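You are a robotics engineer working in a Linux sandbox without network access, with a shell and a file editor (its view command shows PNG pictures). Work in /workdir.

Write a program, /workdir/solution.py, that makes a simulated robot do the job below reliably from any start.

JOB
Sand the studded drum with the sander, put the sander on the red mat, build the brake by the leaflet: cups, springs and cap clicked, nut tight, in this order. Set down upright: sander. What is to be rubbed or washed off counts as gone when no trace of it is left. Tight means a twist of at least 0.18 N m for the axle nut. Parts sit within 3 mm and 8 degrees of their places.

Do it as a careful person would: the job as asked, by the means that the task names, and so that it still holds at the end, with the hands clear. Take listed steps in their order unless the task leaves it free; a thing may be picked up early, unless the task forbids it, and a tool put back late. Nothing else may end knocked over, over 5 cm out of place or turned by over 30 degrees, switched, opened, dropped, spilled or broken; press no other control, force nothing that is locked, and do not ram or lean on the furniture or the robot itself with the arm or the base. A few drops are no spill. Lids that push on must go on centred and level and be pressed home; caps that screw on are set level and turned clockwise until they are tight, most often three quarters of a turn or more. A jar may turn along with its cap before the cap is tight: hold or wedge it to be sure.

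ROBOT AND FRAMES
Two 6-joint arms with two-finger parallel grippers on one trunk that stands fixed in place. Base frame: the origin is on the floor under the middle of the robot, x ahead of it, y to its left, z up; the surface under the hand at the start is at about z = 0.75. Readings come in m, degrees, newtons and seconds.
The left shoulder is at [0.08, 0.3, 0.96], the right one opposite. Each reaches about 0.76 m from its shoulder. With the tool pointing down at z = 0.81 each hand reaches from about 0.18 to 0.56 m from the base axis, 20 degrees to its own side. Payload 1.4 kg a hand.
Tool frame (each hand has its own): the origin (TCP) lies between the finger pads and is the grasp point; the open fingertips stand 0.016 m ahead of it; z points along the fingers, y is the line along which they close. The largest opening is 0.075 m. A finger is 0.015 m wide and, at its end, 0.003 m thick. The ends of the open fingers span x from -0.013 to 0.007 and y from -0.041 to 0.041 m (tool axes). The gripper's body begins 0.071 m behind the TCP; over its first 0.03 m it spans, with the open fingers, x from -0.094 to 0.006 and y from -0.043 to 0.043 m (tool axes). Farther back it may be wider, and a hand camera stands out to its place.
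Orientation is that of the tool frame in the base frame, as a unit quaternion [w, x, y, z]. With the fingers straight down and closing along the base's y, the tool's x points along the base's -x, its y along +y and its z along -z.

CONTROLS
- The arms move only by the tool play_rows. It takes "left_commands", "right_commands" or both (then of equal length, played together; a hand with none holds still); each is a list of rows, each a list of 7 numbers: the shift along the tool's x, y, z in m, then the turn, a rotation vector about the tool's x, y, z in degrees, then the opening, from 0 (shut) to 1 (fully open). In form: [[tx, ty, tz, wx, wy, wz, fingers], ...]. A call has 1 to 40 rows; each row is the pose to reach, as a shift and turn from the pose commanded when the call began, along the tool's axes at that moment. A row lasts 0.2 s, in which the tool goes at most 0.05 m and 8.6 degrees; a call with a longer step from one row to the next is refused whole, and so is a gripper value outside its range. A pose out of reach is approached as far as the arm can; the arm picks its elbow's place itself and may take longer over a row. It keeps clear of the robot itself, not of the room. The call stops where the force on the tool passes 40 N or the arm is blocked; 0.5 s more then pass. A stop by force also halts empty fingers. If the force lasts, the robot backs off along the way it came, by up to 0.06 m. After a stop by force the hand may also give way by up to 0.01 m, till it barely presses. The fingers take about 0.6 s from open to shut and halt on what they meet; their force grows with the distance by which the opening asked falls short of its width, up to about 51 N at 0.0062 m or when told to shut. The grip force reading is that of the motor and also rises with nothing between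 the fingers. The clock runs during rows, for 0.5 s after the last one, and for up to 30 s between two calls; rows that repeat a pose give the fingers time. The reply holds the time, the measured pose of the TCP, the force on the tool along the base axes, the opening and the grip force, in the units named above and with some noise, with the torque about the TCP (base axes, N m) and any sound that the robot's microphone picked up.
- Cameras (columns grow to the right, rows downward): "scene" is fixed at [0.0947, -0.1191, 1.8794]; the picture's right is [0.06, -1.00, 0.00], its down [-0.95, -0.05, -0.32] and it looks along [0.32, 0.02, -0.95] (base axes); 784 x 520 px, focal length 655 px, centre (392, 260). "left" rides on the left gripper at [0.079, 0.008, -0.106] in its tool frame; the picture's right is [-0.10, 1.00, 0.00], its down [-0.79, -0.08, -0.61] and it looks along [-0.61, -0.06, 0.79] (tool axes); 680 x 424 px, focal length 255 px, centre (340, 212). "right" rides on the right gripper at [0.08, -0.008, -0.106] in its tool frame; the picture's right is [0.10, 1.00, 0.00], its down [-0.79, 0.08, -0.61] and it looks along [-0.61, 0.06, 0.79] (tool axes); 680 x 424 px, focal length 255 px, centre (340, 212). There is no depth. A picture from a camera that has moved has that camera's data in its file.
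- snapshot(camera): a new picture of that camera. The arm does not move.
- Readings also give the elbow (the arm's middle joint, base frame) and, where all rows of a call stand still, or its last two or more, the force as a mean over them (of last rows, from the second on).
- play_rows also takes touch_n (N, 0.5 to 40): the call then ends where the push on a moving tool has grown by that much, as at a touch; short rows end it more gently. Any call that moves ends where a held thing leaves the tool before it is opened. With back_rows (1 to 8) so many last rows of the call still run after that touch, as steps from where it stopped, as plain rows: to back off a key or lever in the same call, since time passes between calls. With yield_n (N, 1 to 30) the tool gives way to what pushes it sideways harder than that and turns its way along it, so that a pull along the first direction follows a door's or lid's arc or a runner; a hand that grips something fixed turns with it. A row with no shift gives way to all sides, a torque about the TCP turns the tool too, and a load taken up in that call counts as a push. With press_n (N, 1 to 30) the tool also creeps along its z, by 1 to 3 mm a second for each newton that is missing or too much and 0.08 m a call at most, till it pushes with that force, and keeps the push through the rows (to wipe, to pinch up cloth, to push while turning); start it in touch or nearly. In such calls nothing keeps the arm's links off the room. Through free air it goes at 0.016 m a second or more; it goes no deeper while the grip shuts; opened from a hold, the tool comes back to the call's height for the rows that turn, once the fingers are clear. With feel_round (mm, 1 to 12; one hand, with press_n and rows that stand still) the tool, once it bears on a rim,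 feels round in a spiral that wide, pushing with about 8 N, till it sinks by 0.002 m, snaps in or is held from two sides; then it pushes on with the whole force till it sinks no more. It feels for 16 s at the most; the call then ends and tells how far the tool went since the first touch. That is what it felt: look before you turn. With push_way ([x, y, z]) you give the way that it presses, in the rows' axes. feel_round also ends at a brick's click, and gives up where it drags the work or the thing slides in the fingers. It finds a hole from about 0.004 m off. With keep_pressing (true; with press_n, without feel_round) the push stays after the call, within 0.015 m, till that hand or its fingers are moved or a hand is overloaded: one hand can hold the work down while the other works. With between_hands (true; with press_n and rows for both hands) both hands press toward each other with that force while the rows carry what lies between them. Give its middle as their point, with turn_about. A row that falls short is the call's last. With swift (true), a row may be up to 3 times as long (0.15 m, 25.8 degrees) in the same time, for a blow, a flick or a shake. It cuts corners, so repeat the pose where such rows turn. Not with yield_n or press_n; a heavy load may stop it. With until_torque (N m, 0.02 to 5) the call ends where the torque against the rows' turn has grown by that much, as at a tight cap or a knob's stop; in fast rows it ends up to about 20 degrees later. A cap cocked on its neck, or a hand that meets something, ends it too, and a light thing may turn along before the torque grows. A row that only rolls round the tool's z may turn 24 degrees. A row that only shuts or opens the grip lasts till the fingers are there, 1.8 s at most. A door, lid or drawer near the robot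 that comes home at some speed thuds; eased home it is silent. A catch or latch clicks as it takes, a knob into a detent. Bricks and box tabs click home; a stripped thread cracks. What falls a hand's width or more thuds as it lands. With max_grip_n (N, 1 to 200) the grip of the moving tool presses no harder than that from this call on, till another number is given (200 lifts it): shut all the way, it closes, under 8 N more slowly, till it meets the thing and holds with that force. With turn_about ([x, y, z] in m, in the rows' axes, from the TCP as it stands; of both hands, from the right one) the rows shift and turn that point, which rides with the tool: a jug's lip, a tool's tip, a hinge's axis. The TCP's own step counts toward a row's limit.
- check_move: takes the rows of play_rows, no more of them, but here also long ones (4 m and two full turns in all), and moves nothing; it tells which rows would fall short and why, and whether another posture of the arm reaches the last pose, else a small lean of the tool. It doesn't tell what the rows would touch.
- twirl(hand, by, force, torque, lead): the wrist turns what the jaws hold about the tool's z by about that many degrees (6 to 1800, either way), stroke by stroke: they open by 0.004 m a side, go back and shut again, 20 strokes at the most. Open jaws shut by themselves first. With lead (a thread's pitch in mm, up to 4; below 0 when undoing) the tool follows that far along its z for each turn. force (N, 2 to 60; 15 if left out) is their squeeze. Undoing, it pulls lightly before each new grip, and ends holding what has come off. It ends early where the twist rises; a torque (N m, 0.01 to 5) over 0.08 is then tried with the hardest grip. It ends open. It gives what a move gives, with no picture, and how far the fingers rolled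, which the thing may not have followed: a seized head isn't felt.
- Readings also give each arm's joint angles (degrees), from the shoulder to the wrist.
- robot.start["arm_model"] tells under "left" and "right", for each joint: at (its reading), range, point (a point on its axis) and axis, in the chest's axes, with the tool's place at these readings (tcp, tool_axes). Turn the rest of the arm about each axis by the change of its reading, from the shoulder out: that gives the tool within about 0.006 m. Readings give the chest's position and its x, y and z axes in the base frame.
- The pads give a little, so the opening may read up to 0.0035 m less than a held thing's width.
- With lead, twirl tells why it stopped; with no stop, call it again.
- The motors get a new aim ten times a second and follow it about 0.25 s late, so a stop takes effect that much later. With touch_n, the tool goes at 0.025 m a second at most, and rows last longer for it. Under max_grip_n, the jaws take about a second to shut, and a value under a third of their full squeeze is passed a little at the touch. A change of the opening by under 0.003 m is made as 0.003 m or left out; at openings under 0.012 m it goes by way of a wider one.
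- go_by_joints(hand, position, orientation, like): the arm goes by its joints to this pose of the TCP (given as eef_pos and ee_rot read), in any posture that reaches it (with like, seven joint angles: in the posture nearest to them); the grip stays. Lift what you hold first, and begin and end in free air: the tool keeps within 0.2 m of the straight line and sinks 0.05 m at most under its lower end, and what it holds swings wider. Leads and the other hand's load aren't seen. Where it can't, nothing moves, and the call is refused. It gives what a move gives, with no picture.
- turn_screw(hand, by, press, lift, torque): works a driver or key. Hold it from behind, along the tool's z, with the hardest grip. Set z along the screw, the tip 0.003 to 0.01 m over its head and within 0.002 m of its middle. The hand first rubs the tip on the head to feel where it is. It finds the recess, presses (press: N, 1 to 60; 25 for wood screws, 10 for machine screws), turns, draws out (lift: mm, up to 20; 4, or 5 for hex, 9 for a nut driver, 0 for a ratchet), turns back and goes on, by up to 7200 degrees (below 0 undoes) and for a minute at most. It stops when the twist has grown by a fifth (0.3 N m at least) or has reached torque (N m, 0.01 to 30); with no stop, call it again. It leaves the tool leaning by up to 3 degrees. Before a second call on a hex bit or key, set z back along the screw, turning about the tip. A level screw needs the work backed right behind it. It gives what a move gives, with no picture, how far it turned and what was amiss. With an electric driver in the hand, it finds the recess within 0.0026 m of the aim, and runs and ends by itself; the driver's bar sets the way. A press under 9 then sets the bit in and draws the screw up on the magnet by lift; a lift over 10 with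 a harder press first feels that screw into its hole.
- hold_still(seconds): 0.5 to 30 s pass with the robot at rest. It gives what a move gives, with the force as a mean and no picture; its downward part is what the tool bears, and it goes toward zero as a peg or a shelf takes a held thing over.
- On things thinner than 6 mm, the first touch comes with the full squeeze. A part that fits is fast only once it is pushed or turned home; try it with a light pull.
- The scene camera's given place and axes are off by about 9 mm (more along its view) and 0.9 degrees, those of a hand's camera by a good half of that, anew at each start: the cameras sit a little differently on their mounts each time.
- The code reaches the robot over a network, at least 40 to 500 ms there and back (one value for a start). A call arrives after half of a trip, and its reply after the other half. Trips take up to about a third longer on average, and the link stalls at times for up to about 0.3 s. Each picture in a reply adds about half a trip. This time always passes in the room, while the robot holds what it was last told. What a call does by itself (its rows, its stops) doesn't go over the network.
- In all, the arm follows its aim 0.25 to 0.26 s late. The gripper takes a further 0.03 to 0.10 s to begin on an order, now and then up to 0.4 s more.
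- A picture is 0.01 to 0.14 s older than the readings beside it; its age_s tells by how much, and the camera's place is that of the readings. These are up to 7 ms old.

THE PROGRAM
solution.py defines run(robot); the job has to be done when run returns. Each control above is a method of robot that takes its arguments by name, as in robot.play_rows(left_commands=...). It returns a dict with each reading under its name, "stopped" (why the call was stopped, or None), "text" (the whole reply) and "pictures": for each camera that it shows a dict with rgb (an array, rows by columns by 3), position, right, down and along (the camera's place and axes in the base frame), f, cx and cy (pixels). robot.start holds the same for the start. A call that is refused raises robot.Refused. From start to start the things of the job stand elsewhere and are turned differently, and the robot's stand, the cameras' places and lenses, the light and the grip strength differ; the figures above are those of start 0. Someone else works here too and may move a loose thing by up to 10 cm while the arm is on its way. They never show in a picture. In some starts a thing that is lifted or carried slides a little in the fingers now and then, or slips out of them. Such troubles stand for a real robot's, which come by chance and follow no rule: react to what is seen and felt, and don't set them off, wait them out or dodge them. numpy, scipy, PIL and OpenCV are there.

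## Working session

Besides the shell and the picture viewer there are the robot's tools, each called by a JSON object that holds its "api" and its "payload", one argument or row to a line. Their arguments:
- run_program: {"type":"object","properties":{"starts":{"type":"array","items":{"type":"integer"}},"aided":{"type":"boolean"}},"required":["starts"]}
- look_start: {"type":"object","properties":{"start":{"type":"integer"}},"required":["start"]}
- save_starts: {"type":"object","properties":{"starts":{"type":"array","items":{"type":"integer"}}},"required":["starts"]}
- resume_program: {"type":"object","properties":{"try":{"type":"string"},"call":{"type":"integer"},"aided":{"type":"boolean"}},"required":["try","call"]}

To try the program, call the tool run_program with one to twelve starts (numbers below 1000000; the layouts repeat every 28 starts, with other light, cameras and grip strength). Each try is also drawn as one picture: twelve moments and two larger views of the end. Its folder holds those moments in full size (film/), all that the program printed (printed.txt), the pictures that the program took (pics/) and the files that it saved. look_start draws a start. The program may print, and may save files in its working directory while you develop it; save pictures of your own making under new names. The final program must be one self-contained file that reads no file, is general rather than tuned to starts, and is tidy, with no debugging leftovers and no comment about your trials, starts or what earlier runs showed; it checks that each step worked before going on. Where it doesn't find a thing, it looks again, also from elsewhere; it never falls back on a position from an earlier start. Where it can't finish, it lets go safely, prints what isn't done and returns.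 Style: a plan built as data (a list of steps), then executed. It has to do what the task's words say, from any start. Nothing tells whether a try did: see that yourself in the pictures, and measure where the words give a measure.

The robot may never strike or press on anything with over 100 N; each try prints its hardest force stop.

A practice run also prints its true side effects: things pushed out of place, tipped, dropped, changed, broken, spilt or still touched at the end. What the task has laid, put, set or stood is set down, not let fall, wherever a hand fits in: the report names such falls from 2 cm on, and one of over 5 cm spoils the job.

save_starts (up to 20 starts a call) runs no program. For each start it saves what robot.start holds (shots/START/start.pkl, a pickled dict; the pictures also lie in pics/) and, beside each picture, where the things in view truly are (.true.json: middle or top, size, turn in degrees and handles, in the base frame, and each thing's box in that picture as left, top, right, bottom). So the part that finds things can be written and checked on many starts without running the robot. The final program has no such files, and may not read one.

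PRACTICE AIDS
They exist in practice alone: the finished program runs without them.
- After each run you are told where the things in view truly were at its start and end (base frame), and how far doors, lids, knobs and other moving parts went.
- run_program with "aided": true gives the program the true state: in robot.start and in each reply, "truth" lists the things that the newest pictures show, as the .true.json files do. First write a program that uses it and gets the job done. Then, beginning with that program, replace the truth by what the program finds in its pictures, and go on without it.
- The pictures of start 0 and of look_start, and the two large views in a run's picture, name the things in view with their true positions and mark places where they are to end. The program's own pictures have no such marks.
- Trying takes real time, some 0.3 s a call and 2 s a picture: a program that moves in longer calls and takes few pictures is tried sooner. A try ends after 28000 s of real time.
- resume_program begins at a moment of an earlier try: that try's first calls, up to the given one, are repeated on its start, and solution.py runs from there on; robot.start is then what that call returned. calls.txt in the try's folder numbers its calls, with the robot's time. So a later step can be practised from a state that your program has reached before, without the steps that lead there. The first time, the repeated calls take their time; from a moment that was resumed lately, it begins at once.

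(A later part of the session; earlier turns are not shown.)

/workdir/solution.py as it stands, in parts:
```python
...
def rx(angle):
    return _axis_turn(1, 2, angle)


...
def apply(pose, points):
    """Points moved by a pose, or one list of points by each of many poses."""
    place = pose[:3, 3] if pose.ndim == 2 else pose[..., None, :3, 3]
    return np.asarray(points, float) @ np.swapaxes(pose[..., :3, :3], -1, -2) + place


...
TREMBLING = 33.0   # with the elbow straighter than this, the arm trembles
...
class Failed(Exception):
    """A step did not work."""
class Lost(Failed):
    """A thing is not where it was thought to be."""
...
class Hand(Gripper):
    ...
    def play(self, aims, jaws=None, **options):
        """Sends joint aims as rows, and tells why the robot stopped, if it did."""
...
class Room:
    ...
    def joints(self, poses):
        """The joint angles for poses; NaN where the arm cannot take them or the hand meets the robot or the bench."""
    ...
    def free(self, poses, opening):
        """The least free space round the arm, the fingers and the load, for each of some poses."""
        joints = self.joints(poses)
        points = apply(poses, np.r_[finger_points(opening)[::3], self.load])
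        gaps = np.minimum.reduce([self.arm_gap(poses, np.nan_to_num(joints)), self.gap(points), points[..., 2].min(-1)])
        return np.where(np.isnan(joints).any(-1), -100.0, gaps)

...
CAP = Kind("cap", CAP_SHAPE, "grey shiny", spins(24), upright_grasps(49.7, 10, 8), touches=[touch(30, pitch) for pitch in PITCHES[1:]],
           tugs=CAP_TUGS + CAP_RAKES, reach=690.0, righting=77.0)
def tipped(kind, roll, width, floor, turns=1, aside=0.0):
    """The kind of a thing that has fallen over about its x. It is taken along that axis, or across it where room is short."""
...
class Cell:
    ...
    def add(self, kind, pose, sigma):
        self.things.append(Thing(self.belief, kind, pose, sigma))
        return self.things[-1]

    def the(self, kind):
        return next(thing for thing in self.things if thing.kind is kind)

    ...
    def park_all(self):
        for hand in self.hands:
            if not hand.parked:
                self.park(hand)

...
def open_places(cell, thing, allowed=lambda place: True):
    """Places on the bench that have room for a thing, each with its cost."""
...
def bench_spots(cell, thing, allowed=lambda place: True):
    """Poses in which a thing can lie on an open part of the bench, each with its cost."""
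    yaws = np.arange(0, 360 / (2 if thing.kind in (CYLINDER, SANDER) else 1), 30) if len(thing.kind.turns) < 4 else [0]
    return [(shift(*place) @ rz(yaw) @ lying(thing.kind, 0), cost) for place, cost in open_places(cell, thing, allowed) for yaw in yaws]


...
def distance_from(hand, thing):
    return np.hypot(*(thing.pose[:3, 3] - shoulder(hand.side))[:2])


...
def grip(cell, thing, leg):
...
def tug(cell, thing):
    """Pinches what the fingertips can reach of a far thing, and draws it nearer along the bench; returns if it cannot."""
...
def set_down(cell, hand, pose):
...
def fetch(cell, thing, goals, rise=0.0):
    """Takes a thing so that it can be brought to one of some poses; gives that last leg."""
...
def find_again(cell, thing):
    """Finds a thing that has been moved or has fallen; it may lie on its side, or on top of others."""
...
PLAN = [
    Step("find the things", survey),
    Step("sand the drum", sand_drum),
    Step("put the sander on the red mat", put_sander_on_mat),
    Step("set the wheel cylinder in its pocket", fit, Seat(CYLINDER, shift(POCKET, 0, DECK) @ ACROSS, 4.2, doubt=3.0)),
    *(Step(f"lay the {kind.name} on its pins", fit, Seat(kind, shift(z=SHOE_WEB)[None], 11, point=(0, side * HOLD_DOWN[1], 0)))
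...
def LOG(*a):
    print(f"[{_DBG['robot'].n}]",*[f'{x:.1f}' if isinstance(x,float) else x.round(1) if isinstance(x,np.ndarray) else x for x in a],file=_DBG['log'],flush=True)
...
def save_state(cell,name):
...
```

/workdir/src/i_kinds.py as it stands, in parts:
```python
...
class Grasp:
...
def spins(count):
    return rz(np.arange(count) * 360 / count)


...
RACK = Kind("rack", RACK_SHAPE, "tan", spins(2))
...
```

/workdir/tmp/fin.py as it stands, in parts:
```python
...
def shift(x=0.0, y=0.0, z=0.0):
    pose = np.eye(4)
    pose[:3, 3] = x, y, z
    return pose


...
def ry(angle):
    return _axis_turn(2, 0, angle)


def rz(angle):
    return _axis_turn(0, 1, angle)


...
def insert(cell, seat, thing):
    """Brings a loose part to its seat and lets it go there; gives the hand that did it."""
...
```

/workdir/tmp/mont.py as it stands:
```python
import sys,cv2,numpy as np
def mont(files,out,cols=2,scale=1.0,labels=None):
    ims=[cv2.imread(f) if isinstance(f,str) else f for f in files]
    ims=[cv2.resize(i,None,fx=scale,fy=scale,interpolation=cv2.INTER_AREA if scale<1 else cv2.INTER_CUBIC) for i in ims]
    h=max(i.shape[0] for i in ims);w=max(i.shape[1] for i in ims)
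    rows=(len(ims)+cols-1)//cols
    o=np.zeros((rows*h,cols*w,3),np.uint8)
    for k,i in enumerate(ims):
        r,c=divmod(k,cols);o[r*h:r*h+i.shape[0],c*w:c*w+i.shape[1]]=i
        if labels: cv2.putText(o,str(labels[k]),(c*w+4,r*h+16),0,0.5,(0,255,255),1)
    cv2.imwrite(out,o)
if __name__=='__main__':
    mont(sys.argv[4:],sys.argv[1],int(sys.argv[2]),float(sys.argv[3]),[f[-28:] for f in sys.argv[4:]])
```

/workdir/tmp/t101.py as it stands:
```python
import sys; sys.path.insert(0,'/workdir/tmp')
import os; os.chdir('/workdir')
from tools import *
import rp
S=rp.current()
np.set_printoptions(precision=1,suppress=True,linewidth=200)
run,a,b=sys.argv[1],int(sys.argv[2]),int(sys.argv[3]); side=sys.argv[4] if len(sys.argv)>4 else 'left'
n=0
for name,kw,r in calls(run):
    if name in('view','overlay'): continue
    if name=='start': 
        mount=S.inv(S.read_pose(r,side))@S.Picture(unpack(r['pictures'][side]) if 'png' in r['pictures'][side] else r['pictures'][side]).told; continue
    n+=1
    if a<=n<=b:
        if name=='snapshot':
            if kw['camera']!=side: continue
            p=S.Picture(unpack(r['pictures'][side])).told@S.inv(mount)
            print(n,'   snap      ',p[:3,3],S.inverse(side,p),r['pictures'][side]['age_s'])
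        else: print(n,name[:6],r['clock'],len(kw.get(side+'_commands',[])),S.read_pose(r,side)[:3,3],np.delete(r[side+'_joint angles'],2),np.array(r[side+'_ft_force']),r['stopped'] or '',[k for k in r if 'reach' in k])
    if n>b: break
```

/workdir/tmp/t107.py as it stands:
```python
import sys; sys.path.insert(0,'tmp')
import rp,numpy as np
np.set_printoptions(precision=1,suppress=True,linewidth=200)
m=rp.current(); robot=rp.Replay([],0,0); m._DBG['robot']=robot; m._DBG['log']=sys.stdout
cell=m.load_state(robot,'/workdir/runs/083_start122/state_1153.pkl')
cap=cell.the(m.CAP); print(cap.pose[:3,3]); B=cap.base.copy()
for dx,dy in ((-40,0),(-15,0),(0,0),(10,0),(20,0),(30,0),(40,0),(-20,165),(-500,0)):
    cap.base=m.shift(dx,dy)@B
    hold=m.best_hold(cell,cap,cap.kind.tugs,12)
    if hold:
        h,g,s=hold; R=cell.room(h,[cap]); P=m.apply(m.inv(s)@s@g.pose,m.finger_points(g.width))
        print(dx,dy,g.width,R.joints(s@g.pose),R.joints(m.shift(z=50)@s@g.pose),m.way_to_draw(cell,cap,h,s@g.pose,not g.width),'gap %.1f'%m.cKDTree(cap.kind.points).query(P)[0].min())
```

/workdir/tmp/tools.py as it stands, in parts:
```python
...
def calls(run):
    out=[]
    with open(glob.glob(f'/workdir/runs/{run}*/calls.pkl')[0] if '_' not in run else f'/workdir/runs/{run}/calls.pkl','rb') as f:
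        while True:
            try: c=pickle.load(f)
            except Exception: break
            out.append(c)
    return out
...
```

```bash
cd /workdir; tmp/lg 096_122 0 99999 "choose|took|tug|FAILED|again|END|route" 190 | head -40
```

```text
[0] choose 2.6 left 121.0
[6] took cap left off [0.2 2.3 -0.1 -0 0.1 -0 ] opening 0.0 [-2.5 -0.5 1.5]
[6] tug [-55 0.7 0 ] 0
[10] FAILED click the cap on the cap was out of reach and has been drawn nearer fit:3171 insert:3113 fetch:1892 tug:1799
[19] again 0 cap False 1.78 [769.9 291.1 14.8]
[19] choose 3.1 left 124.0
[25] took cap left off [0.6 -0.2 -0.1 -0.3 0.2 -0 ] opening 0.0 [-4 -0.3 0.8]
[25] tug [-55 0.6 0 ] 0
[29] FAILED click the cap on the cap was out of reach and has been drawn nearer fit:3171 insert:3113 fetch:1892 tug:1799
[38] again 0 cap False 1.75 [765.7 292 14.8]
[38] choose 3.8 left 118.0
[45] took cap left off [-0.1 2.5 -0.9 -0 -0 -0.1] opening 0.0 [3.6 -1.4 -1.5]
[45] tug [-55 0.6 0 ] 0
[49] FAILED click the cap on the cap was out of reach and has been drawn nearer fit:3171 insert:3113 fetch:1892 tug:1799
[58] again 0 cap False 1.77 [762.4 292.2 14.8]
[58] choose 3.8 left 127.0
[64] took cap left off [-1.6 1.9 0.4 -0.3 -0.4 0.1] opening 0.0 [-4.6 -0.9 1.2]
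[64] tug [-55 0.6 0 ] 0
[68] FAILED click the cap on the cap was out of reach and has been drawn nearer fit:3171 insert:3113 fetch:1892 tug:1799
[77] again 0 cap False 1.76 [761.8 291.5 14.8]
[77] choose 4.1 left 112.0
[85] took cap left off [2.2 0.4 0.2 -0.1 0.1 0 ] opening 0.0 [-2.6 -0.4 1.4]
[85] tug [-55 0.6 0 ] 0
[89] FAILED click the cap on the cap was out of reach and has been drawn nearer fit:3171 insert:3113 fetch:1892 tug:1799
[98] again 0 cap False 1.77 [759.6 292.3 14.8]
[98] choose 4.4 left 112.0
[104] took cap left off [0.7 2 -1.2 -0.6 0.1 -0.2] opening 0.0 [-3.3 0.4 0.9]
[104] tug [-55 0.6 0 ] 0
[108] FAILED click the cap on the cap was out of reach and has been drawn nearer fit:3171 insert:3113 fetch:1892 tug:1799
[118] again 0 cap False 1.77 [756.9 292.6 14.8]
[118] choose 4.4 left 112.0
[124] took cap left off [-1.4 -1.1 -0.7 0.3 -0.2 -0.1] opening 0.0 [-3.5 0.8 0.3]
[124] tug [-55 0.5 0 ] 0
[128] FAILED click the cap on the cap was out of reach and has been drawn nearer fit:3171 insert:3113 fetch:1892 tug:1799
[138] again 0 cap False 1.80 [755.5 292.7 14.8]
[138] choose 4.5 left 112.0
[144] took cap left off [0.1 0.4 0 0 -0.1 0 ] opening 0.0 [-2.5 0.3 1.4]
[144] tug [-55 0.5 0 ] 0
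[148] FAILED click the cap on the cap was out of reach and has been drawn nearer fit:3171 insert:3113 fetch:1892 tug:1799
[157] again 0 cap False 1.81 [753.9 292.5 14.8]
```

```bash
cd /workdir; tmp/e <<'E'
cut('i_kinds','''CAP_RAKES =''','''CYLINDER_TUGS =''','''CAP_RAKES = [Grasp(shift(20.5, 0, 33) @ ry(180 - pitch) @ shift(-4.3) @ rz(roll) @ shift(3, 0, over - 16), 0,
                   pitch / 20 - over / 6, bears=4.5)   # the flat of the shut fingers, sloping down over its far edge
             for over in (6, 9, 12) for pitch in range(50, 69, 3) for roll in (90, -90)]
''')
E
tmp/b -1 083_start122 1153; python tmp/t107.py
```

```text
!! ATTR belief sum 383
[769.9  290.06  -0.09]
[0] choose 1.3 left 126.0
-40 0 50 [-1.38 73.58 49.29  4.02 77.98 -9.09] [-1.37 68.36 48.06 10.47 77.99 -9.08] [-51.41  19.54   0.  ] gap 0.4
[0] choose 2.1 left 115.0
-15 0 0 [  2.31  81.28  48.35 -14.25  79.8  -94.98] [  2.32  73.84  51.68 -10.14  79.81 -94.98] [-54.99   0.75   0.  ] gap 2.4
[0] choose 3.0 left 112.0
0 0 0 [  2.17  87.26  38.46 -13.37  79.43 -94.49] [  2.19  78.96  43.83 -10.44  79.44 -94.49] [-55.     0.73   0.  ] gap 2.4
[0] choose 5.0 left 112.0
10 0 0 [  2.03  89.24  33.72 -10.6   79.29 -94.55] [  2.04  80.64  39.8   -8.08  79.31 -94.54] [-55.     0.72   0.  ] gap 3.4
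[0] choose inf left 130.0
[0] choose inf left 130.0
[0] choose inf left 130.0
[0] choose 2.7 left 112.0
-20 165 0 [-10.52  85.51  42.17 -15.52  81.55 -93.58] [-10.51  77.43  47.01 -12.28  81.56 -93.58] [-52.67 -15.85   0.  ] gap 2.4
[0] choose 1.1 left 130.0
-500 0 0 [-15.3   40.07 117.2   52.53  48.01 -40.63] [-15.28  31.67 116.16  61.95  48.   -40.6 ] [19.69 34.82  0.  ] gap 2.0
```

{"api": "resume_program", "payload": {
  "try": "083_start122",
  "call": 1153,
  "aided": true
}}

```text
start 122: the program ran to its end; ended at 2582 s after 130 calls; force stops 0; side effects: none; picture: runs/097_start122/film.png
truly, at the start (base frame, m): sander middle [0.375, -0.229, 0.768], turned -90.0 degrees; studded drum middle [0.531, -0.201, 0.798], turned 92.0 degrees; red mat top [0.31, -0.27, 0.755], turned -90.0 degrees; wheel cylinder middle [0.637, 0.17, 0.763], turned -38.0 degrees; relined shoe middle [0.46, 0.442, 0.764], turned 104.0 degrees; wheel bearing middle [0.288, 0.468, 0.756], turned -126.0 degrees; relined shoe middle [0.332, 0.164, 0.764], turned 49.0 degrees; wheel bearing middle [0.287, -0.043, 0.756], turned 63.0 degrees; spacer tube middle [0.368, 0.263, 0.772], turned -107.0 degrees; axle washer middle [0.315, 0.035, 0.763], turned -90.0 degrees; hold-down cup middle [0.379, 0.309, 0.756], turned 110.0 degrees; hold-down cup middle [0.296, 0.309, 0.756], turned -95.0 degrees; return spring middle [0.484, 0.254, 0.754], turned 122.0 degrees; return spring middle [0.601, 0.361, 0.754], turned 169.0 degrees; axle nut middle [0.38, -0.063, 0.756], turned 116.0 degrees; dust cap middle [0.769, 0.292, 0.765], turned -95.0 degrees
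truly, at the end (base frame, m): sander middle [0.306, -0.273, 0.773], turned -61.0 degrees; studded drum middle [0.495, 0.07, 0.841], turned 142.0 degrees; red mat top [0.31, -0.27, 0.755], turned -90.0 degrees; wheel bearing middle [0.495, 0.07, 0.883], turned 142.0 degrees; axle washer middle [0.496, 0.07, 0.89], turned -83.0 degrees; axle nut middle [0.495, 0.07, 0.898], turned 91.0 degrees; dust cap middle [0.846, 0.299, 0.765], turned -106.0 degrees; cork-lined disc middle [0.405, -0.59, 0.819], turned 0.0 degrees; cork-lined disc middle [0.405, -0.56, 0.819], turned 0.0 degrees; cork-lined disc middle [0.405, -0.62, 0.819], turned 0.0 degrees; cork-lined disc middle [0.405, -0.53, 0.819], turned 0.0 degrees; steel disc middle [0.405, -0.65, 0.818], turned 90.0 degrees; cork-lined disc middle [0.405, -0.5, 0.819], turned 0.0 degrees; steel disc middle [0.405, -0.68, 0.818], turned 90.0 degrees; steel disc middle [0.405, -0.71, 0.818], turned 90.0 degrees; steel disc middle [0.405, -0.74, 0.818], turned -90.0 degrees
truly, parts that move: light switch rocker turns from -7 (shut) to 7 (open) degrees: 7 at the start, 7 to 7 on the way, 7 at the end
click the cap on: the cap was out of reach and has been drawn nearer
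click the cap on: the cap was out of reach and has been drawn nearer
click the cap on: the cap is not where it should be
click the cap on: the cap is out of reach
click the cap on: the cap is out of reach
click the cap on: the cap is out of reach
click the cap on: the cap is out of reach
click the cap on: the cap is out of reach
click the cap on: the cap is out of reach
click the cap on: the cap is out of reach
click the cap on: the cap is out of reach
click the cap on: the cap is out of reach
click the cap on: the cap is out of reach
click the cap on: the cap is out of reach
```

```bash
cd /workdir; tmp/lg 097_122 0 99999 "choose|took|tug|FAILED|again|END|route" 190 | head -30
```

```text
[0] choose 3.0 left 112.0
[11] took cap left off [-0.3 -5.1 1.6 0.3 -0.1 -0.1] opening 0.0 [-4.8 -0.1 0.7]
[11] tug [-55 0.7 0 ] 0
[15] FAILED click the cap on the cap was out of reach and has been drawn nearer fit:3171 insert:3113 fetch:1892 tug:1799
[25] again 0 cap False 1.78 [768.2 290.7 14.9]
[25] choose 3.4 left 112.0
[34] took cap left off [0.2 -1.4 0.6 -0.1 0.1 -0.1] opening 0.0 [-1.4 0 1.1]
[34] tug [-55 0.7 0 ] 0
[38] FAILED click the cap on the cap was out of reach and has been drawn nearer fit:3171 insert:3113 fetch:1892 tug:1799
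[48] again 0 cap False 1.83 [727.1 290.7 14.9]
[48] route cap 0.7 2 l10@[727 291 0]:0.6 l10@[500 69 133]:0.1
[57] took cap left off [2 -0.5 -0.8 0 0.1 -0.1] opening 48.9 [-1.6 -0.1 0.1]
[59] route cap -0.0 1 l1@[729 291 31]:0.0 l1@[500 69 133]:-0.0
[60] FAILED click the cap on the cap is not where it should be fit:3171 insert:3116 run:2077 enter:2028 approach:2004 travel:1445 move:1455 follow:969 play:913 check_hold:929
[70] again 0 cap False 1.78 [843.4 298.2 14.9]
[70] choose inf left 130.0
[70] choose inf left 130.0
[70] FAILED click the cap on the cap is out of reach fit:3171 insert:3113 fetch:1899
[76] again 0 cap False 1.78 [849.3 298.4 14.9]
[76] choose inf left 130.0
[76] choose inf left 130.0
[76] FAILED click the cap on the cap is out of reach fit:3171 insert:3113 fetch:1899
[82] again 0 cap False 1.77 [847.6 298.9 14.9]
[82] choose inf left 130.0
[82] choose inf left 130.0
[82] FAILED click the cap on the cap is out of reach fit:3171 insert:3113 fetch:1899
[88] again 0 cap False 1.76 [848.1 298.7 14.9]
[88] choose inf left 130.0
[88] choose inf left 130.0
[88] FAILED click the cap on the cap is out of reach fit:3171 insert:3113 fetch:1899
```

```bash
cd /workdir; python tmp/t101.py 097_start122 50 62 left 2>&1 | cut -c1-330; tmp/lg 097_122 49 61 | cut -c1-170; echo; grep -l "check_hold" runs/0[6-9]*/log.txt | while read f; do grep "FAILED.*check_hold" $f | sed -E "s|^|$(echo $f | cut -d/ -f2) |; s/ is not where it should be//; s/:[0-9]+//g" | cut -c1-150; done | tail -60
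```

```text
50    snap       [724.5 297.3  64.5] [ -2.7  69.1  46.3  15.8  75.1 -12.4] 0.111
51 play_r 2336.8 3 [727.  295.3  37.7] [ -2.5  72.7  45.3  13.3  75.2 -12.3] [-1.6  0.  -0.2]  []
52    snap       [727.3 295.4  39. ] [ -2.5  72.4  45.6  13.2  75.3 -12.3] 0.11
53 play_r 2338.5 1 [727.2 293.   33.2] [ -2.3  73.3  45.1  13.   75.3 -12.3] [-5.2  0.6  1.5]  []
54 play_r 2340.2 4 [728.6 294.5  13.4] [ -2.4  75.6  45.3  10.   75.2 -12.3] [-0.9  1.   0.8]  []
55 play_r 2341.3 1 [725.2 295.2   9.5] [ -2.5  75.8  45.1  11.1  75.2 -12.4] [-0.7 -0.1 -0.3]  []
56 play_r 2342.4 1 [727.7 296.4  10.6] [ -2.6  76.2  44.3  11.1  75.2 -12.4] [-5.7 -0.5  2.1]  []
57 play_r 2344.2 1 [728.6 296.5  12.1] [ -2.6  76.3  43.7  11.6  75.2 -12.4] [-1.6 -0.1  0.1]  []
58 play_r 2345.8 3 [726.5 296.4  43. ] [ -2.5  73.5  41.7  17.5  75.3 -12.4] [ 7.   0.5 -2.1]  []
59    snap       [726.  296.7  42.7] [ -2.6  73.5  41.7  17.8  75.3 -12.4] 0.113
60 play_r 2350.5 34 [730.8 295.3 123.5] [ -2.4  72.2  26.2  33.6  75.3 -12.4] [ 4.3  0.1 -0.1] stopped in row 10 (left hand): the held thing left the tool; the commanded pose is now the measured one []
61 play_r 2351.8 1 [725.3 293.3 118.7] [ -2.2  69.7  31.8  31.4  75.5 -12.2] [-6.8 -0.2 -0.6]  []
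62 play_r 2353.2 1 [726.5 293.4 122.1] [ -2.3  69.6  31.5  31.3  75.4 -12.2] [-3.2  0.6 -0.4]  []
[49] moved l 29 0.5 5.3
[50] look l cap:0.71/167 f0.81 s1.4 
[52] look l cap:0.48/154 f0.81 s4.0 
[57] took cap left off [2 -0.5 -0.8 0 0.1 -0.1] opening 48.9 [-1.6 -0.1 0.1]
[59] slip? cap 0.68 0.68 [1.2 0.1 0.6 -0.1 -0.1 -0.1] [1.5 0 0.6 -0.1 -0.1 -0.1]
[59] look l cap:0.68/174 f0.81 s1.3 
[59] route cap -0.0 1 l1@[729 291 31]:0.0 l1@[500 69 133]:-0.0
[60] FAILED click the cap on the cap is not where it should be fit:3171 insert:3116 run:2077 enter:2028 approach:2004 travel:1445 move:1455 follow:969

060_start4 [942] FAILED click the right cup on the cup fit insert run enter approach travel move follow play check_hold
060_start5 [172] FAILED set the wheel cylinder in its pocket the wheel cylinder fit insert run enter approach travel move follow play check_hold
061_start10 [195] FAILED set the wheel cylinder in its pocket the wheel cylinder fit insert fetch take go follow play check_hold
061_start24 [214] FAILED lay the left shoe on its pins the left shoe fit insert fetch take go follow play check_hold
061_start24 [569] FAILED slide the inner bearing down the spindle the bearing fit insert run enter approach travel move follow play check_hold
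061_start25 [80] FAILED sand the drum the sander sand_drum rusty_ones travel move follow play check_hold
061_start6 [166] FAILED set the wheel cylinder in its pocket the wheel cylinder fit insert run enter approach travel move follow play check_hold
061_start6 [438] FAILED click the near spring in the spring fit insert fetch take go follow play check_hold
067_start40 [200] FAILED lay the right shoe on its pins the right shoe fit insert fetch take go follow play check_hold
069_start57 [383] FAILED set the wheel cylinder in its pocket the wheel cylinder fit insert run enter approach travel move follow play check_hold
069_start57 [761] FAILED click the near spring in the spring fit insert fetch set_down travel move follow play check_hold
069_start57 [1550] FAILED click the cap on the cap fit insert run enter approach travel move follow play check_hold
069_start62 [551] FAILED slide the inner bearing down the spindle the bearing fit insert run withdraw go follow play check_hold
069_start62 [581] FAILED slide the inner bearing down the spindle the bearing fit insert run enter approach travel move follow play check_hold
069_start62 [632] FAILED slide the inner bearing down the spindle the bearing fit insert run enter approach travel move follow play check_hold
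069_start62 [656] FAILED slide the inner bearing down the spindle the bearing fit insert run enter approach travel move follow play check_hold
069_start62 [707] FAILED slide the inner bearing down the spindle the bearing fit insert run enter approach travel move follow play check_hold
069_start62 [823] FAILED slide the inner bearing down the spindle the bearing fit insert run enter approach travel move follow play check_hold
069_start62 [889] FAILED slide the inner bearing down the spindle the bearing fit insert run enter approach travel move follow play check_hold
069_start62 [949] FAILED slide the inner bearing down the spindle the bearing fit insert run enter approach travel move follow play check_hold
069_start62 [999] FAILED slide the inner bearing down the spindle the bearing fit insert run enter approach travel move follow play check_hold
069_start62 [1025] FAILED slide the inner bearing down the spindle the bearing fit insert run enter approach travel move follow play check_hold
069_start64 [401] FAILED click the near spring in the spring fit insert fetch take go follow play check_hold
069_start67 [211] FAILED lay the left shoe on its pins the left shoe fit insert fetch take go follow play check_hold
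069_start67 [1070] FAILED click the cap on the cap fit insert fetch take go follow play check_hold
071_start72 [146] FAILED click the far spring in the spring fit insert run enter approach travel move follow play check_hold
075_start101 [96] FAILED sand the drum the bearing sand_drum bring_drum_near put_aside set_down travel move follow play check_hold
075_start101 [1006] FAILED press the outer bearing into the hub the bearing fit insert fetch take go follow play check_hold
075_start102 [752] FAILED press the outer bearing into the hub the bearing fit insert run enter approach travel move follow play check_hold
075_start103 [393] FAILED click the near spring in the spring fit insert fetch take go follow play check_hold
075_start98 [519] FAILED click the near spring in the spring fit insert fetch set_down travel move follow play check_hold
078_start112 [170] FAILED set the wheel cylinder in its pocket the wheel cylinder fit insert fetch set_down travel move follow play check_hold
078_start114 [968] FAILED lay the washer on the washer fit insert fetch take go follow play check_hold
078_start114 [991] FAILED lay the washer on the washer fit insert fetch take go follow play check_hold
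078_start117 [167] FAILED set the wheel cylinder in its pocket the wheel cylinder fit insert fetch take go follow play check_hold
078_start117 [345] FAILED click the left cup on the cup fit insert fetch take go follow play check_hold
078_start118 [932] FAILED press the outer bearing into the hub the bearing fit insert run enter approach travel move follow play check_hold
078_start120 [394] FAILED click the far spring in the spring fit insert fetch take go follow play check_hold
078_start121 [1041] FAILED click the cap on the cap fit insert fetch take go follow play check_hold
078_start124 [131] FAILED put the sander on the red mat the sander put_sander_on_mat set_down travel move follow play check_hold
080_start112 [14] FAILED set the wheel cylinder in its pocket the wheel cylinder fit insert fetch set_down travel move follow play check_hold
083_start122 [166] FAILED set the wheel cylinder in its pocket the wheel cylinder fit insert fetch set_down travel move follow play check_hold
083_start152 [241] FAILED lay the left shoe on its pins the left shoe fit insert fetch take go follow play check_hold
091_start171 [221] FAILED sand the drum the sander empty_hands put_aside set_down travel move follow play check_hold
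091_start171 [697] FAILED slide the spacer down the spindle the spacer fit insert run enter approach travel move follow play check_hold
091_start186 [1073] FAILED click the cap on the cap fit insert run enter approach travel move follow play check_hold
097_start122 [60] FAILED click the cap on the cap fit insert run enter approach travel move follow play check_hold
```

```bash
cd /workdir; for f in $(grep -l "check_hold" runs/0[6-9]*/log.txt); do grep -v '   T' $f | awk -v r=$(echo $f | cut -d/ -f2) '/ route /{rt=$0} /FAILED.*check_hold/{w=($0~/take:/)?"take":"trav"; p=1; lr=rt} p&&/ again 0/{print r,w,lr," => ",$0; p=0}' | sed -E 's/\[[0-9]+\] //g; s/  */ /g; s/\[ /[/g; s/wheel //g; s/again 0//; s/route//' | cut -c1-170; done | grep -v 069_start62 | grep -E "cap|bearing|sander|spacer"; grep -n "max_grip" src/*.py; python - <<'E'
import sys; sys.path.insert(0,'/workdir/tmp')
from tools import *
n=0
for name,kw,r in calls('097_start122'):
    if name in('view','overlay','start'): continue
    n+=1
    if n in(57,58,60): print(r['left_grip_force'],r['left_opening'],r.get('heard'),r['stopped'])
E
```

```text
069_start57 trav  cap 0.2 2 l1@[596 394 33]:0.0 l1@[544 68 133]:0.2 =>  cap False 1.09 [767.3 351. 15.2]
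069_start67 take  cap 0.1 1 l9@[691 399 0]:-0.1 l9@[498 20 133]:0.2 =>  cap False 1.79 [683.2 399.5 14.8]
075_start101 trav  bearing -0.1 1 r1@[433 -126 32]:0.0 r1@[441 110 0]:-0.1 =>  bearing False 2.26 [435.6 100.9 5.9]
075_start101 take  bearing 1.6 77 r22@[436 101 0]:0.4 r22@[542 -33 127]:1.2 =>  bearing False 2.25 [434.9 98.9 5.8]
075_start102 trav  bearing 1.8 51 l1@[452 313 32]:0.0 l1@[489 167 127]:1.8 =>  bearing False 2.12 [459.8 304. 6.4]
078_start118 trav  bearing 1.8 43 l0@[312 485 32]:0.8 l0@[494 118 126]:1.1 =>  bearing False 2.16 [314.2 498.8 5.5]
078_start121 take  cap 0.0 1 l7@[636 383 0]:-0.1 l7@[493 23 133]:0.1 =>  cap False 1.83 [634.2 397.1 14.8]
078_start124 trav  sander 0.1 1 r1@[524 -237 136]:0.0 r1@[310 -270 5]:0.1 =>  sander False 0.97 [252. -268.4 18.3]
091_start171 trav  sander -0.0 1 r1@[493 -41 156]:0.0 r1@[292 -24 0]:-0.0 =>  sander False 1.84 [295.1 -21.7 19.1]
091_start171 trav  spacer -0.1 1 l1@[254 271 36]:0.0 l1@[493 218 83]:-0.1 =>  spacer False 1.83 [263.5 273.6 22.5]
091_start186 trav  cap 0.1 1 l1@[552 533 35]:0.0 l1@[489 166 133]:0.1 =>  cap False 1.96 [549.1 513.7 15.3]
097_start122 trav  cap -0.0 1 l1@[729 291 31]:0.0 l1@[500 69 133]:-0.0 =>  cap False 1.78 [843.4 298.2 14.9]
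57.7 0.0489 None None
57.8 0.0489 None None
44.4 0.0 None stopped in row 10 (left hand): the held thing left the tool; the commanded pose is now the measured one
```

```bash
cd /workdir; tmp/e <<'E'
sub('i_kinds','''    touches: list = ()   # of the fingertips''','''    squeeze: float = 200.0   # the hardest grip that it is carried with
    touches: list = ()   # of the fingertips''')
sub('i_kinds','''reach=690.0, righting=77.0)''','''squeeze=18.0, reach=690.0, righting=77.0)''')
sub('i_kinds','''waist=kind.waist, righting=kind.righting)''','''waist=kind.waist, squeeze=kind.squeeze, righting=kind.righting)''')
sub('l_moves','''    hand.play([hand.aim], 0)
    hand.push = np.zeros(3)
''','''    hand.play([hand.aim], 0, **hand.squeeze(thing.kind.squeeze))
    hand.push = np.zeros(3)
''')
sub('l_moves','''        trouble = hand.play(aims, swift=True)
        LOG("bear"''','''        trouble = hand.play(aims, swift=True, **hand.squeeze(HARDEST_GRIP))
        LOG("bear"''')
sub('i_kinds','squeeze: float = 200.0 ','squeeze: float = HARDEST_GRIP ')
sub('g_hand','''FULL_OPENING = 75.0''','''FULL_OPENING, HARDEST_GRIP = 75.0, 200.0''')
sub('g_hand','''    stays = False   # where it is, while the other one moves
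''','''    stays = False   # where it is, while the other one moves
    grip_limit = HARDEST_GRIP
''')
sub('g_hand','''    def call(self, control, **arguments):''','''    def squeeze(self, limit):
        """The options for a move that set another limit to the grip."""
        before, self.grip_limit = self.grip_limit, limit
        return {} if limit == before else {"max_grip_n": limit}

    def call(self, control, **arguments):''')
sub('h_room','''        costs = np.linalg.norm(asides, axis=1) + np.where(np.isnan(self.joints(poses)).any(1), np.inf, 0)
''','''        joints = self.joints(poses)
        costs = np.linalg.norm(asides, axis=1) + np.where(np.isnan(joints).any(1), np.inf, 0)
''')
sub('h_room','''            costs[near] -= 4 * self.free(poses[near], opening)''','''            costs[near] += 6 * np.fmax(TREMBLING + 5 - joints[near, 2], 0) - 4 * self.free(poses[near], opening)''')
E
cp tmp/run17.py tmp/run17.keep; grep -n "def build" -A25 tmp/*.py | head -5; cat tmp/build.sh; tmp/b -1 083_start122 1153
cat >> solution.py <<'E'
def flip_test(cell):
    cap=cell.the(CAP); K=tipped(CAP,0,49.7,12,24); K.righting=0
    if distance_from(cell.hands[0],cap)>690: tug(cell,cap)
    if not getattr(cell,'flipped',0):
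        cap.kind=K; L=rx(104); L=shift(z=-apply(L,K.points)[:,2].min())@L
        spots=np.array([shift(*p)@rz(y) for p,_ in open_places(cell,cap) for y in range(0,360,30)])
        leg=fetch(cell,cap,spots@L); cell.flipped=1
        try: set_down(cell,leg.hand,leg.target)
        except Lost: pass
        raise Lost(cap,'was flipped for a test')
_old=PLAN[17].action
PLAN[17].action=lambda cell,seat:(getattr(cell,'flipped',0) or flip_test(cell),_old(cell,seat))
E
```

```text
tmp/fin.py:174:def build_shape(faces, edges, cue, spacing):
tmp/fin.py-175-    """edges: rows of (start, end, normal, normal, mark)."""
tmp/fin.py-176-    points, tangents, normals, marks = [], [], [], []
tmp/fin.py-177-    for start, end, first, second, mark in edges:
tmp/fin.py-178-        if mark:
#!/bin/bash
cd /workdir; cat src/[a-z]_*.py tmp/harness.py "$@" > solution.py
!! ATTR belief sum 383
```

{"api": "resume_program", "payload": {
  "try": "083_start122",
  "call": 1153,
  "aided": true
}}

```text
start 122: the program ran to its end; ended at 3087 s after 417 calls; force stops 0; side effects: none; picture: runs/098_start122/film.png
truly, at the start (base frame, m): sander middle [0.375, -0.229, 0.768], turned -90.0 degrees; studded drum middle [0.531, -0.201, 0.798], turned 92.0 degrees; red mat top [0.31, -0.27, 0.755], turned -90.0 degrees; wheel cylinder middle [0.637, 0.17, 0.763], turned -38.0 degrees; relined shoe middle [0.46, 0.442, 0.764], turned 104.0 degrees; wheel bearing middle [0.288, 0.468, 0.756], turned -126.0 degrees; relined shoe middle [0.332, 0.164, 0.764], turned 49.0 degrees; wheel bearing middle [0.287, -0.043, 0.756], turned 63.0 degrees; spacer tube middle [0.368, 0.263, 0.772], turned -107.0 degrees; axle washer middle [0.315, 0.035, 0.763], turned -90.0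 degrees; hold-down cup middle [0.379, 0.309, 0.756], turned 110.0 degrees; hold-down cup middle [0.296, 0.309, 0.756], turned -95.0 degrees; return spring middle [0.484, 0.254, 0.754], turned 122.0 degrees; return spring middle [0.601, 0.361, 0.754], turned 169.0 degrees; axle nut middle [0.38, -0.063, 0.756], turned 116.0 degrees; dust cap middle [0.769, 0.292, 0.765], turned -95.0 degrees
truly, at the end (base frame, m): sander middle [0.306, -0.273, 0.773], turned -61.0 degrees; studded drum middle [0.495, 0.07, 0.841], turned 142.0 degrees; red mat top [0.31, -0.27, 0.755], turned -90.0 degrees; wheel bearing middle [0.495, 0.07, 0.883], turned 142.0 degrees; axle washer middle [0.496, 0.07, 0.89], turned -83.0 degrees; axle nut middle [0.495, 0.07, 0.898], turned 91.0 degrees; dust cap middle [0.348, 0.205, 0.765], turned -134.0 degrees
truly, parts that move: light switch rocker turns from -7 (shut) to 7 (open) degrees: 7 at the start, 7 to 7 on the way, 7 at the end
click the cap on: the cap was out of reach and has been drawn nearer
click the cap on: the cap was out of reach and has been drawn nearer
click the cap on: the cap was out of reach and has been drawn nearer
click the cap on: the cap was flipped for a test
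click the cap on: the cap is not where it should be
click the cap on: the cap is not where it should be
click the cap on: the cap is not where it should be
click the cap on: the cap is not where it should be
click the cap on: something is in the way at the cap
click the cap on: the cap is not where it should be
click the cap on: the cap is not where it should be
click the cap on: the cap is not where it should be
click the cap on: the cap is not where it should be
click the cap on: the cap is not where it should be
```

```bash
cd /workdir; tmp/lg 098_122 0 99999 "choose|took|tug|FAILED|again|perch|END|route|down|bear|HEARD" 170 | head -60
```

```text
[0] choose 3.0 left 112.0
[9] took cap left off [-0.8 4.2 -2.5 -0.5 -0.1 0 ] opening 0.0 [3.6 -0.4 -0.6]
[9] tug [-55 0.7 0 ] 0
[13] FAILED click the cap on the cap was out of reach and has been drawn nearer <lambda>:3460 flip_test:3451 tug:1807
[23] again 0 cap False 1.78 [774.8 290.7 14.8]
[23] choose 4.7 left 112.0
[36] took cap left off [-0.3 2.2 2.7 -0.5 -0.2 0.1] opening 0.0 [-6.1 0.8 2.4]
[36] tug [-55 0.7 0 ] 0
[40] FAILED click the cap on the cap was out of reach and has been drawn nearer <lambda>:3460 flip_test:3451 tug:1807
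[49] again 0 cap False 1.78 [758.8 291.5 14.9]
[49] choose 3.5 left 112.0
[57] took cap left off [0.7 1.9 -1.3 -0.4 0.3 0.2] opening 0.0 [2.9 0 -1.4]
[57] tug [-55 0.6 0 ] 0
[61] FAILED click the cap on the cap was out of reach and has been drawn nearer <lambda>:3460 flip_test:3451 tug:1807
[70] again 0 cap False 1.78 [709.2 291.3 14.9]
[70] route cap 0.7 3 l23@[709 291 0]:0.1 l23@[387 321 30]:0.6
[81] took cap left off [1.3 -0.1 -0.4 0 0.3 0 ] opening 49.4 [1.7 -0.6 -0.4]
[83] route cap 0.6 1 l1@[710 292 30]:0.0 l1@[387 321 30]:0.6
[90] down [1.3 -0.1 6.2] [1 -1.8 8.7]
[94] FAILED click the cap on the cap was flipped for a test <lambda>:3460 flip_test:3458
[102] again 0 cap True 1.93 [388.4 362.6 14.9]
[102] route cap 0.5 1 l6@[388 363 0]:-0.1 l6@[387 321 23]:0.6
[110] took cap left off [0.2 -0.8 -2 -0 0.1 -0.3] opening 58.5 [-0.4 1.3 1.8]
[112] route cap 1.9 2 l1@[389 365 34]:0.0 l1@[371 201 0]:-0.1 r10@[371 201 0]:0.1 r10@[430 -220 23]:0.5
[116] down [0.2 -0.5 0.2] [-0.1 -0.2 7.5]
[120] route cap 0.5 2 r10@[373 200 0]:0.1 r10@[430 -220 23]:0.5
[135] took cap right off [-0.3 -0.4 -0.2 0 -0 0 ] opening 58.5 [1.5 1.2 0.3]
[137] route cap 0.5 1 r1@[372 197 29]:0.0 r1@[430 -220 23]:0.5
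[141] down [-0.3 1.1 1.1] [1.6 1.7 3.8]
[145] FAILED click the cap on the cap is not where it should be stand_up:1935 set_down:1873
[153] again 0 cap True 1.93 [436.1 -243.2 15 ]
[153] route cap 0.4 1 l10@[436 -243 0]:-0.1 l10@[432 380 23]:0.5
[163] took cap left off [-2.5 0.4 -1.9 0 0.1 0.2] opening 58.5 [0 1.8 1.8]
[165] route cap 0.5 1 l1@[434 -243 33]:0.0 l1@[432 380 23]:0.5
[166] FAILED click the cap on the cap is not where it should be stand_up:1935 set_down:1861 travel:1453 move:1463 follow:975 play:914 check_hold:935
[178] again 0 cap True 1.98 [437.8 -238.7 14.9]
[178] route cap 0.4 1 l10@[438 -239 0]:-0.1 l10@[432 380 23]:0.5
[187] took cap left off [1 -0.2 -0.7 0.2 0.1 0 ] opening 58.5 [0.3 -0.3 0.4]
[189] route cap 0.5 1 l1@[438 -238 28]:0.0 l1@[432 380 23]:0.5
[197] down [2.4 1.5 0.6] [-0.5 1.5 3.4]
[201] FAILED click the cap on the cap is not where it should be stand_up:1935 set_down:1873
[209] again 0 cap True 1.80 [439.9 357.9 15 ]
[209] route cap 0.5 1 l8@[440 358 0]:-0.0 l8@[386 321 23]:0.6
[215] took cap left off [-1.8 -0.8 0.2 0.2 -0.4 -0.1] opening 58.8 [-0.4 -0.5 2.5]
[217] route cap 0.6 1 l1@[437 359 32]:0.0 l1@[386 321 23]:0.6
[221] down [-1.3 -0.4 1.7] [-2.4 -1.7 3.5]
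[225] FAILED click the cap on the cap is not where it should be stand_up:1935 set_down:1873
[233] again 0 cap True 1.74 [388.6 295.8 15 ]
[233] route cap 0.5 1 r10@[389 296 0]:0.0 r10@[430 -220 23]:0.5
[248] FAILED click the cap on something is in the way at the cap stand_up:1934 fetch:1909 take:1822 grip:1750 close_on:1738
[250] route cap 0.5 2 l6@[389 294 0]:-0.1 l6@[387 321 23]:0.6
[258] took cap left off [-1.9 0.4 -0.1 0 -0.5 0.2] opening 58.8 [-0.2 1.2 1.5]
[260] route cap 0.6 1 l1@[391 293 35]:0.0 l1@[387 321 23]:0.6
[265] down [0.8 -0.4 1.9] [-1.5 0.1 5.9]
[269] FAILED click the cap on the cap is not where it should be stand_up:1935 set_down:1873
[277] again 0 cap True 1.73 [387.2 298.8 15 ]
[277] route cap 0.5 1 l6@[387 299 0]:-0.1 l6@[386 321 23]:0.6
[283] took cap left off [-2.4 -0.1 -2.2 -0.1 -0.6 0.4] opening 58.8 [-0.9 -0.8 1 ]
[285] route cap 1.9 2 l1@[386 297 34]:0.0 l1@[371 201 0]:-0.1 r10@[371 201 0]:0.1 r10@[430 -220 23]:0.5
[290] down [-0.6 -0 -0.2] [-0.7 -0.3 3.3]
```

```bash
cd /workdir; ls runs/098_start122 | tr '\n' ' '; tmp/e <<'E'
sub('i_kinds','''
          tipped(CAP, 104.4, 59, 21, aside=9), tipped(CAP, 180, 59, 17, 24))''','''
          tipped(CAP, 78, 59, 21, aside=9), tipped(CAP, 106, 59, 21, aside=9), UPTURNED_CAP)''')
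sub('i_kinds','''TIPPED = (''','''UPTURNED_CAP = tipped(CAP, 180, 59, 17, 24)
TIPPED = (''')
sub('i_kinds','''waist=kind.waist, squeeze=kind.squeeze, righting=kind.righting)''','''waist=kind.waist, squeeze=kind.squeeze)''')
sub('i_kinds','''squeeze=18.0, reach=690.0, righting=77.0)''','''squeeze=18.0, reach=690.0)''')
sub('i_kinds','''    righting: float = 70.0      # how far it is turned back about its x if it has tipped over
''','')
sub('l_moves','''    leaning = rx(-thing.kind.righting)
    leaning = shift(z=-apply(leaning, thing.kind.points)[:, 2].min()) @ leaning''','''    leaning = shift(z=-apply(rx(-70), thing.kind.points)[:, 2].min()) @ rx(-70)''')
sub('l_moves','''    leg = fetch(cell, thing, spots @ leaning)
''','''    if thing.kind is UPTURNED_CAP:   # it would roll back from its side, so its top is propped on an end of the rack
        spots = cell.the(RACK).pose @ spins(2) @ shift(33, 0, 9) @ rz([[-90], [-70], [-110]]) @ rx(-8)
    leg = fetch(cell, thing, spots.reshape(-1, 4, 4) @ leaning)
''')
E
grep -n "^def rz\|^def rx\|^def turn\|^def about" -A6 src/a_base.py | head -40; cat tmp/harness.py | grep -n "save_state" 
```

```text
calls.pkl calls.txt film film.png log.txt pics printed.txt solution.py 31:def turn(rotvec):
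32-    pose = np.eye(4)
33-    pose[:3, :3] = Rotation.from_rotvec(rotvec, degrees=True).as_matrix()
34-    return pose
35-
36-
37-def _axis_turn(i, j, angle):
--
46:def rx(angle):
47-    return _axis_turn(1, 2, angle)
48-
49-
50-def ry(angle):
51-    return _axis_turn(2, 0, angle)
52-
--
54:def rz(angle):
55-    return _axis_turn(0, 1, angle)
56-
57-
58-def inv(pose):
59-    out = np.eye(4)
60-    out[:3, :3] = pose[:3, :3].T
52:def save_state(cell,name):
```

```bash
cd /workdir; tmp/e <<'E'
cut('l_moves','''    leaning = shift(z=-apply(rx(-70)''','''    set_down(cell, leg.hand, leg.target)
    raise Lost(thing, "had tipped''','''    spots, leaning = [spot for spot, _ in bench_spots(cell, thing)], rx(-70)
    if thing.kind is UPTURNED_CAP:   # it would roll back from its side, so its top is propped on an end of the rack
        spots, leaning = cell.the(RACK).pose @ spins(2) @ shift(33, 0, 10.7) @ rz([[-70], [-90], [-110]]), rx(-80)
    leg = fetch(cell, thing, np.reshape(spots, (-1, 4, 4)) @ shift(z=-apply(leaning, thing.kind.points)[:, 2].min()) @ leaning)
''')
E
cat > tmp/flip.py <<'E'
def flip_test(cell):
    cap=cell.the(CAP); K=tipped(CAP,0,49.7,12,24)
    if distance_from(cell.hands[0],cap)>690: tug(cell,cap)
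    if not getattr(cell,'flipped',0):
        cap.kind=K; L=rx(104); L=shift(z=-apply(L,K.points)[:,2].min())@L
        spots=np.array([shift(*p)@rz(y) for p,_ in open_places(cell,cap) for y in range(0,360,30)])
        leg=fetch(cell,cap,spots@L); cell.flipped=1
        try: set_down(cell,leg.hand,leg.target)
        except Lost: pass
        cell.park_all(); cell.lost.add(cap); find_again(cell,cap); cell.lost.remove(cap); save_state(cell,'flipped')
        raise Failed('was flipped for a test')
_old=PLAN[17].action
PLAN[17].action=lambda cell,seat:(getattr(cell,'flipped',0) or flip_test(cell),_old(cell,seat))
ATTEMPTS=10
E
tmp/b -1 083_start122 1153; cat tmp/flip.py >> solution.py
```

```text
!! ATTR belief sum 383
```

{"api": "resume_program", "payload": {
  "try": "083_start122",
  "call": 1153,
  "aided": true
}}

```text
start 122: the program ran to its end; ended at 2515 s after 114 calls; force stops 0; side effects: none; picture: runs/099_start122/film.png
truly, at the start (base frame, m): sander middle [0.375, -0.229, 0.768], turned -90.0 degrees; studded drum middle [0.531, -0.201, 0.798], turned 92.0 degrees; red mat top [0.31, -0.27, 0.755], turned -90.0 degrees; wheel cylinder middle [0.637, 0.17, 0.763], turned -38.0 degrees; relined shoe middle [0.46, 0.442, 0.764], turned 104.0 degrees; wheel bearing middle [0.288, 0.468, 0.756], turned -126.0 degrees; relined shoe middle [0.332, 0.164, 0.764], turned 49.0 degrees; wheel bearing middle [0.287, -0.043, 0.756], turned 63.0 degrees; spacer tube middle [0.368, 0.263, 0.772], turned -107.0 degrees; axle washer middle [0.315, 0.035, 0.763], turned -90.0 degrees; hold-down cup middle [0.379, 0.309, 0.756], turned 110.0 degrees; hold-down cup middle [0.296, 0.309, 0.756], turned -95.0 degrees; return spring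 middle [0.484, 0.254, 0.754], turned 122.0 degrees; return spring middle [0.601, 0.361, 0.754], turned 169.0 degrees; axle nut middle [0.38, -0.063, 0.756], turned 116.0 degrees; dust cap middle [0.769, 0.292, 0.765], turned -95.0 degrees
truly, at the end (base frame, m): sander middle [0.306, -0.273, 0.773], turned -61.0 degrees; studded drum middle [0.495, 0.07, 0.841], turned 142.0 degrees; red mat top [0.31, -0.27, 0.755], turned -90.0 degrees; wheel bearing middle [0.495, 0.07, 0.883], turned 142.0 degrees; axle washer middle [0.496, 0.07, 0.89], turned -83.0 degrees; axle nut middle [0.495, 0.07, 0.898], turned 91.0 degrees; dust cap middle [0.739, 0.292, 0.765], turned -92.0 degrees; cork-lined disc middle [0.405, -0.59, 0.819], turned 0.0 degrees; cork-lined disc middle [0.405, -0.56, 0.819], turned 0.0 degrees; cork-lined disc middle [0.405, -0.62, 0.819], turned 0.0 degrees; cork-lined disc middle [0.405, -0.53, 0.819], turned 0.0 degrees; steel disc middle [0.405, -0.65, 0.818], turned 90.0 degrees; cork-lined disc middle [0.405, -0.5, 0.819], turned 0.0 degrees; steel disc middle [0.405, -0.68, 0.818], turned 90.0 degrees; steel disc middle [0.405, -0.71, 0.818], turned 90.0 degrees; steel disc middle [0.405, -0.74, 0.818], turned -90.0 degrees
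truly, parts that move: light switch rocker turns from -7 (shut) to 7 (open) degrees: 7 at the start, 7 to 7 on the way, 7 at the end
click the cap on: the cap was out of reach and has been drawn nearer
click the cap on: the cap was out of reach and has been drawn nearer
click the cap on: the cap is not where it should be
click the cap on: something is in the way at the cap
```

```bash
cd /workdir; tmp/lg 099_122 0 99999 "took|FAILED|again|perch|END|route|down|bear|HEARD|saved" 150 | head -60
```

```text
[8] took cap left off [-0.8 1.5 0.4 -0.1 -0 0.1] opening 0.0 [0.8 -0.3 -1 ]
[12] FAILED click the cap on the cap was out of reach and has been drawn nearer <lambda>:3461 flip_test:3451 tug:1807
[22] again 0 cap False 1.79 [776.4 291.1 14.8]
[33] took cap left off [0.2 3.1 1.3 -0.5 -0 0.2] opening 0.0 [-5.4 0.1 2 ]
[37] FAILED click the cap on the cap was out of reach and has been drawn nearer <lambda>:3461 flip_test:3451 tug:1807
[47] again 0 cap False 1.84 [740.3 290.8 14.9]
[47] route cap 2.0 2 l23@[740 291 0]:1.3 l23@[387 320 30]:0.6
[60] took cap left off [19.4 -1.9 4.1 0.4 2.3 -0 ] opening 0.0 [-2.8 -0.4 -0.1]
[61] FAILED click the cap on the cap is not where it should be <lambda>:3461 flip_test:3455 fetch:1909 take:1822 grip:1754
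[69] again 0 cap False 1.42 [740.3 291.3 14.9]
[69] perched False 1.43 [737 292.2 5.9 1.1 -1.3 -0.9]
[75] again 1 cap False 1.49 [742.1 291 14.9]
[75] perched False 1.53 [740.9 291.3 3.1 0.3 -0.1 1.1]
[98] again 2 cap False 1.50 [742.1 291 14.9]
[98] route cap 4.6 9 l23@[742 291 0]:3.9 l23@[387 320 30]:0.6
[112] FAILED click the cap on something is in the way at the cap <lambda>:3461 flip_test:3455 fetch:1909 take:1822 grip:1750 close_on:1738
[114] END crash Traceback (most recent call last):
```

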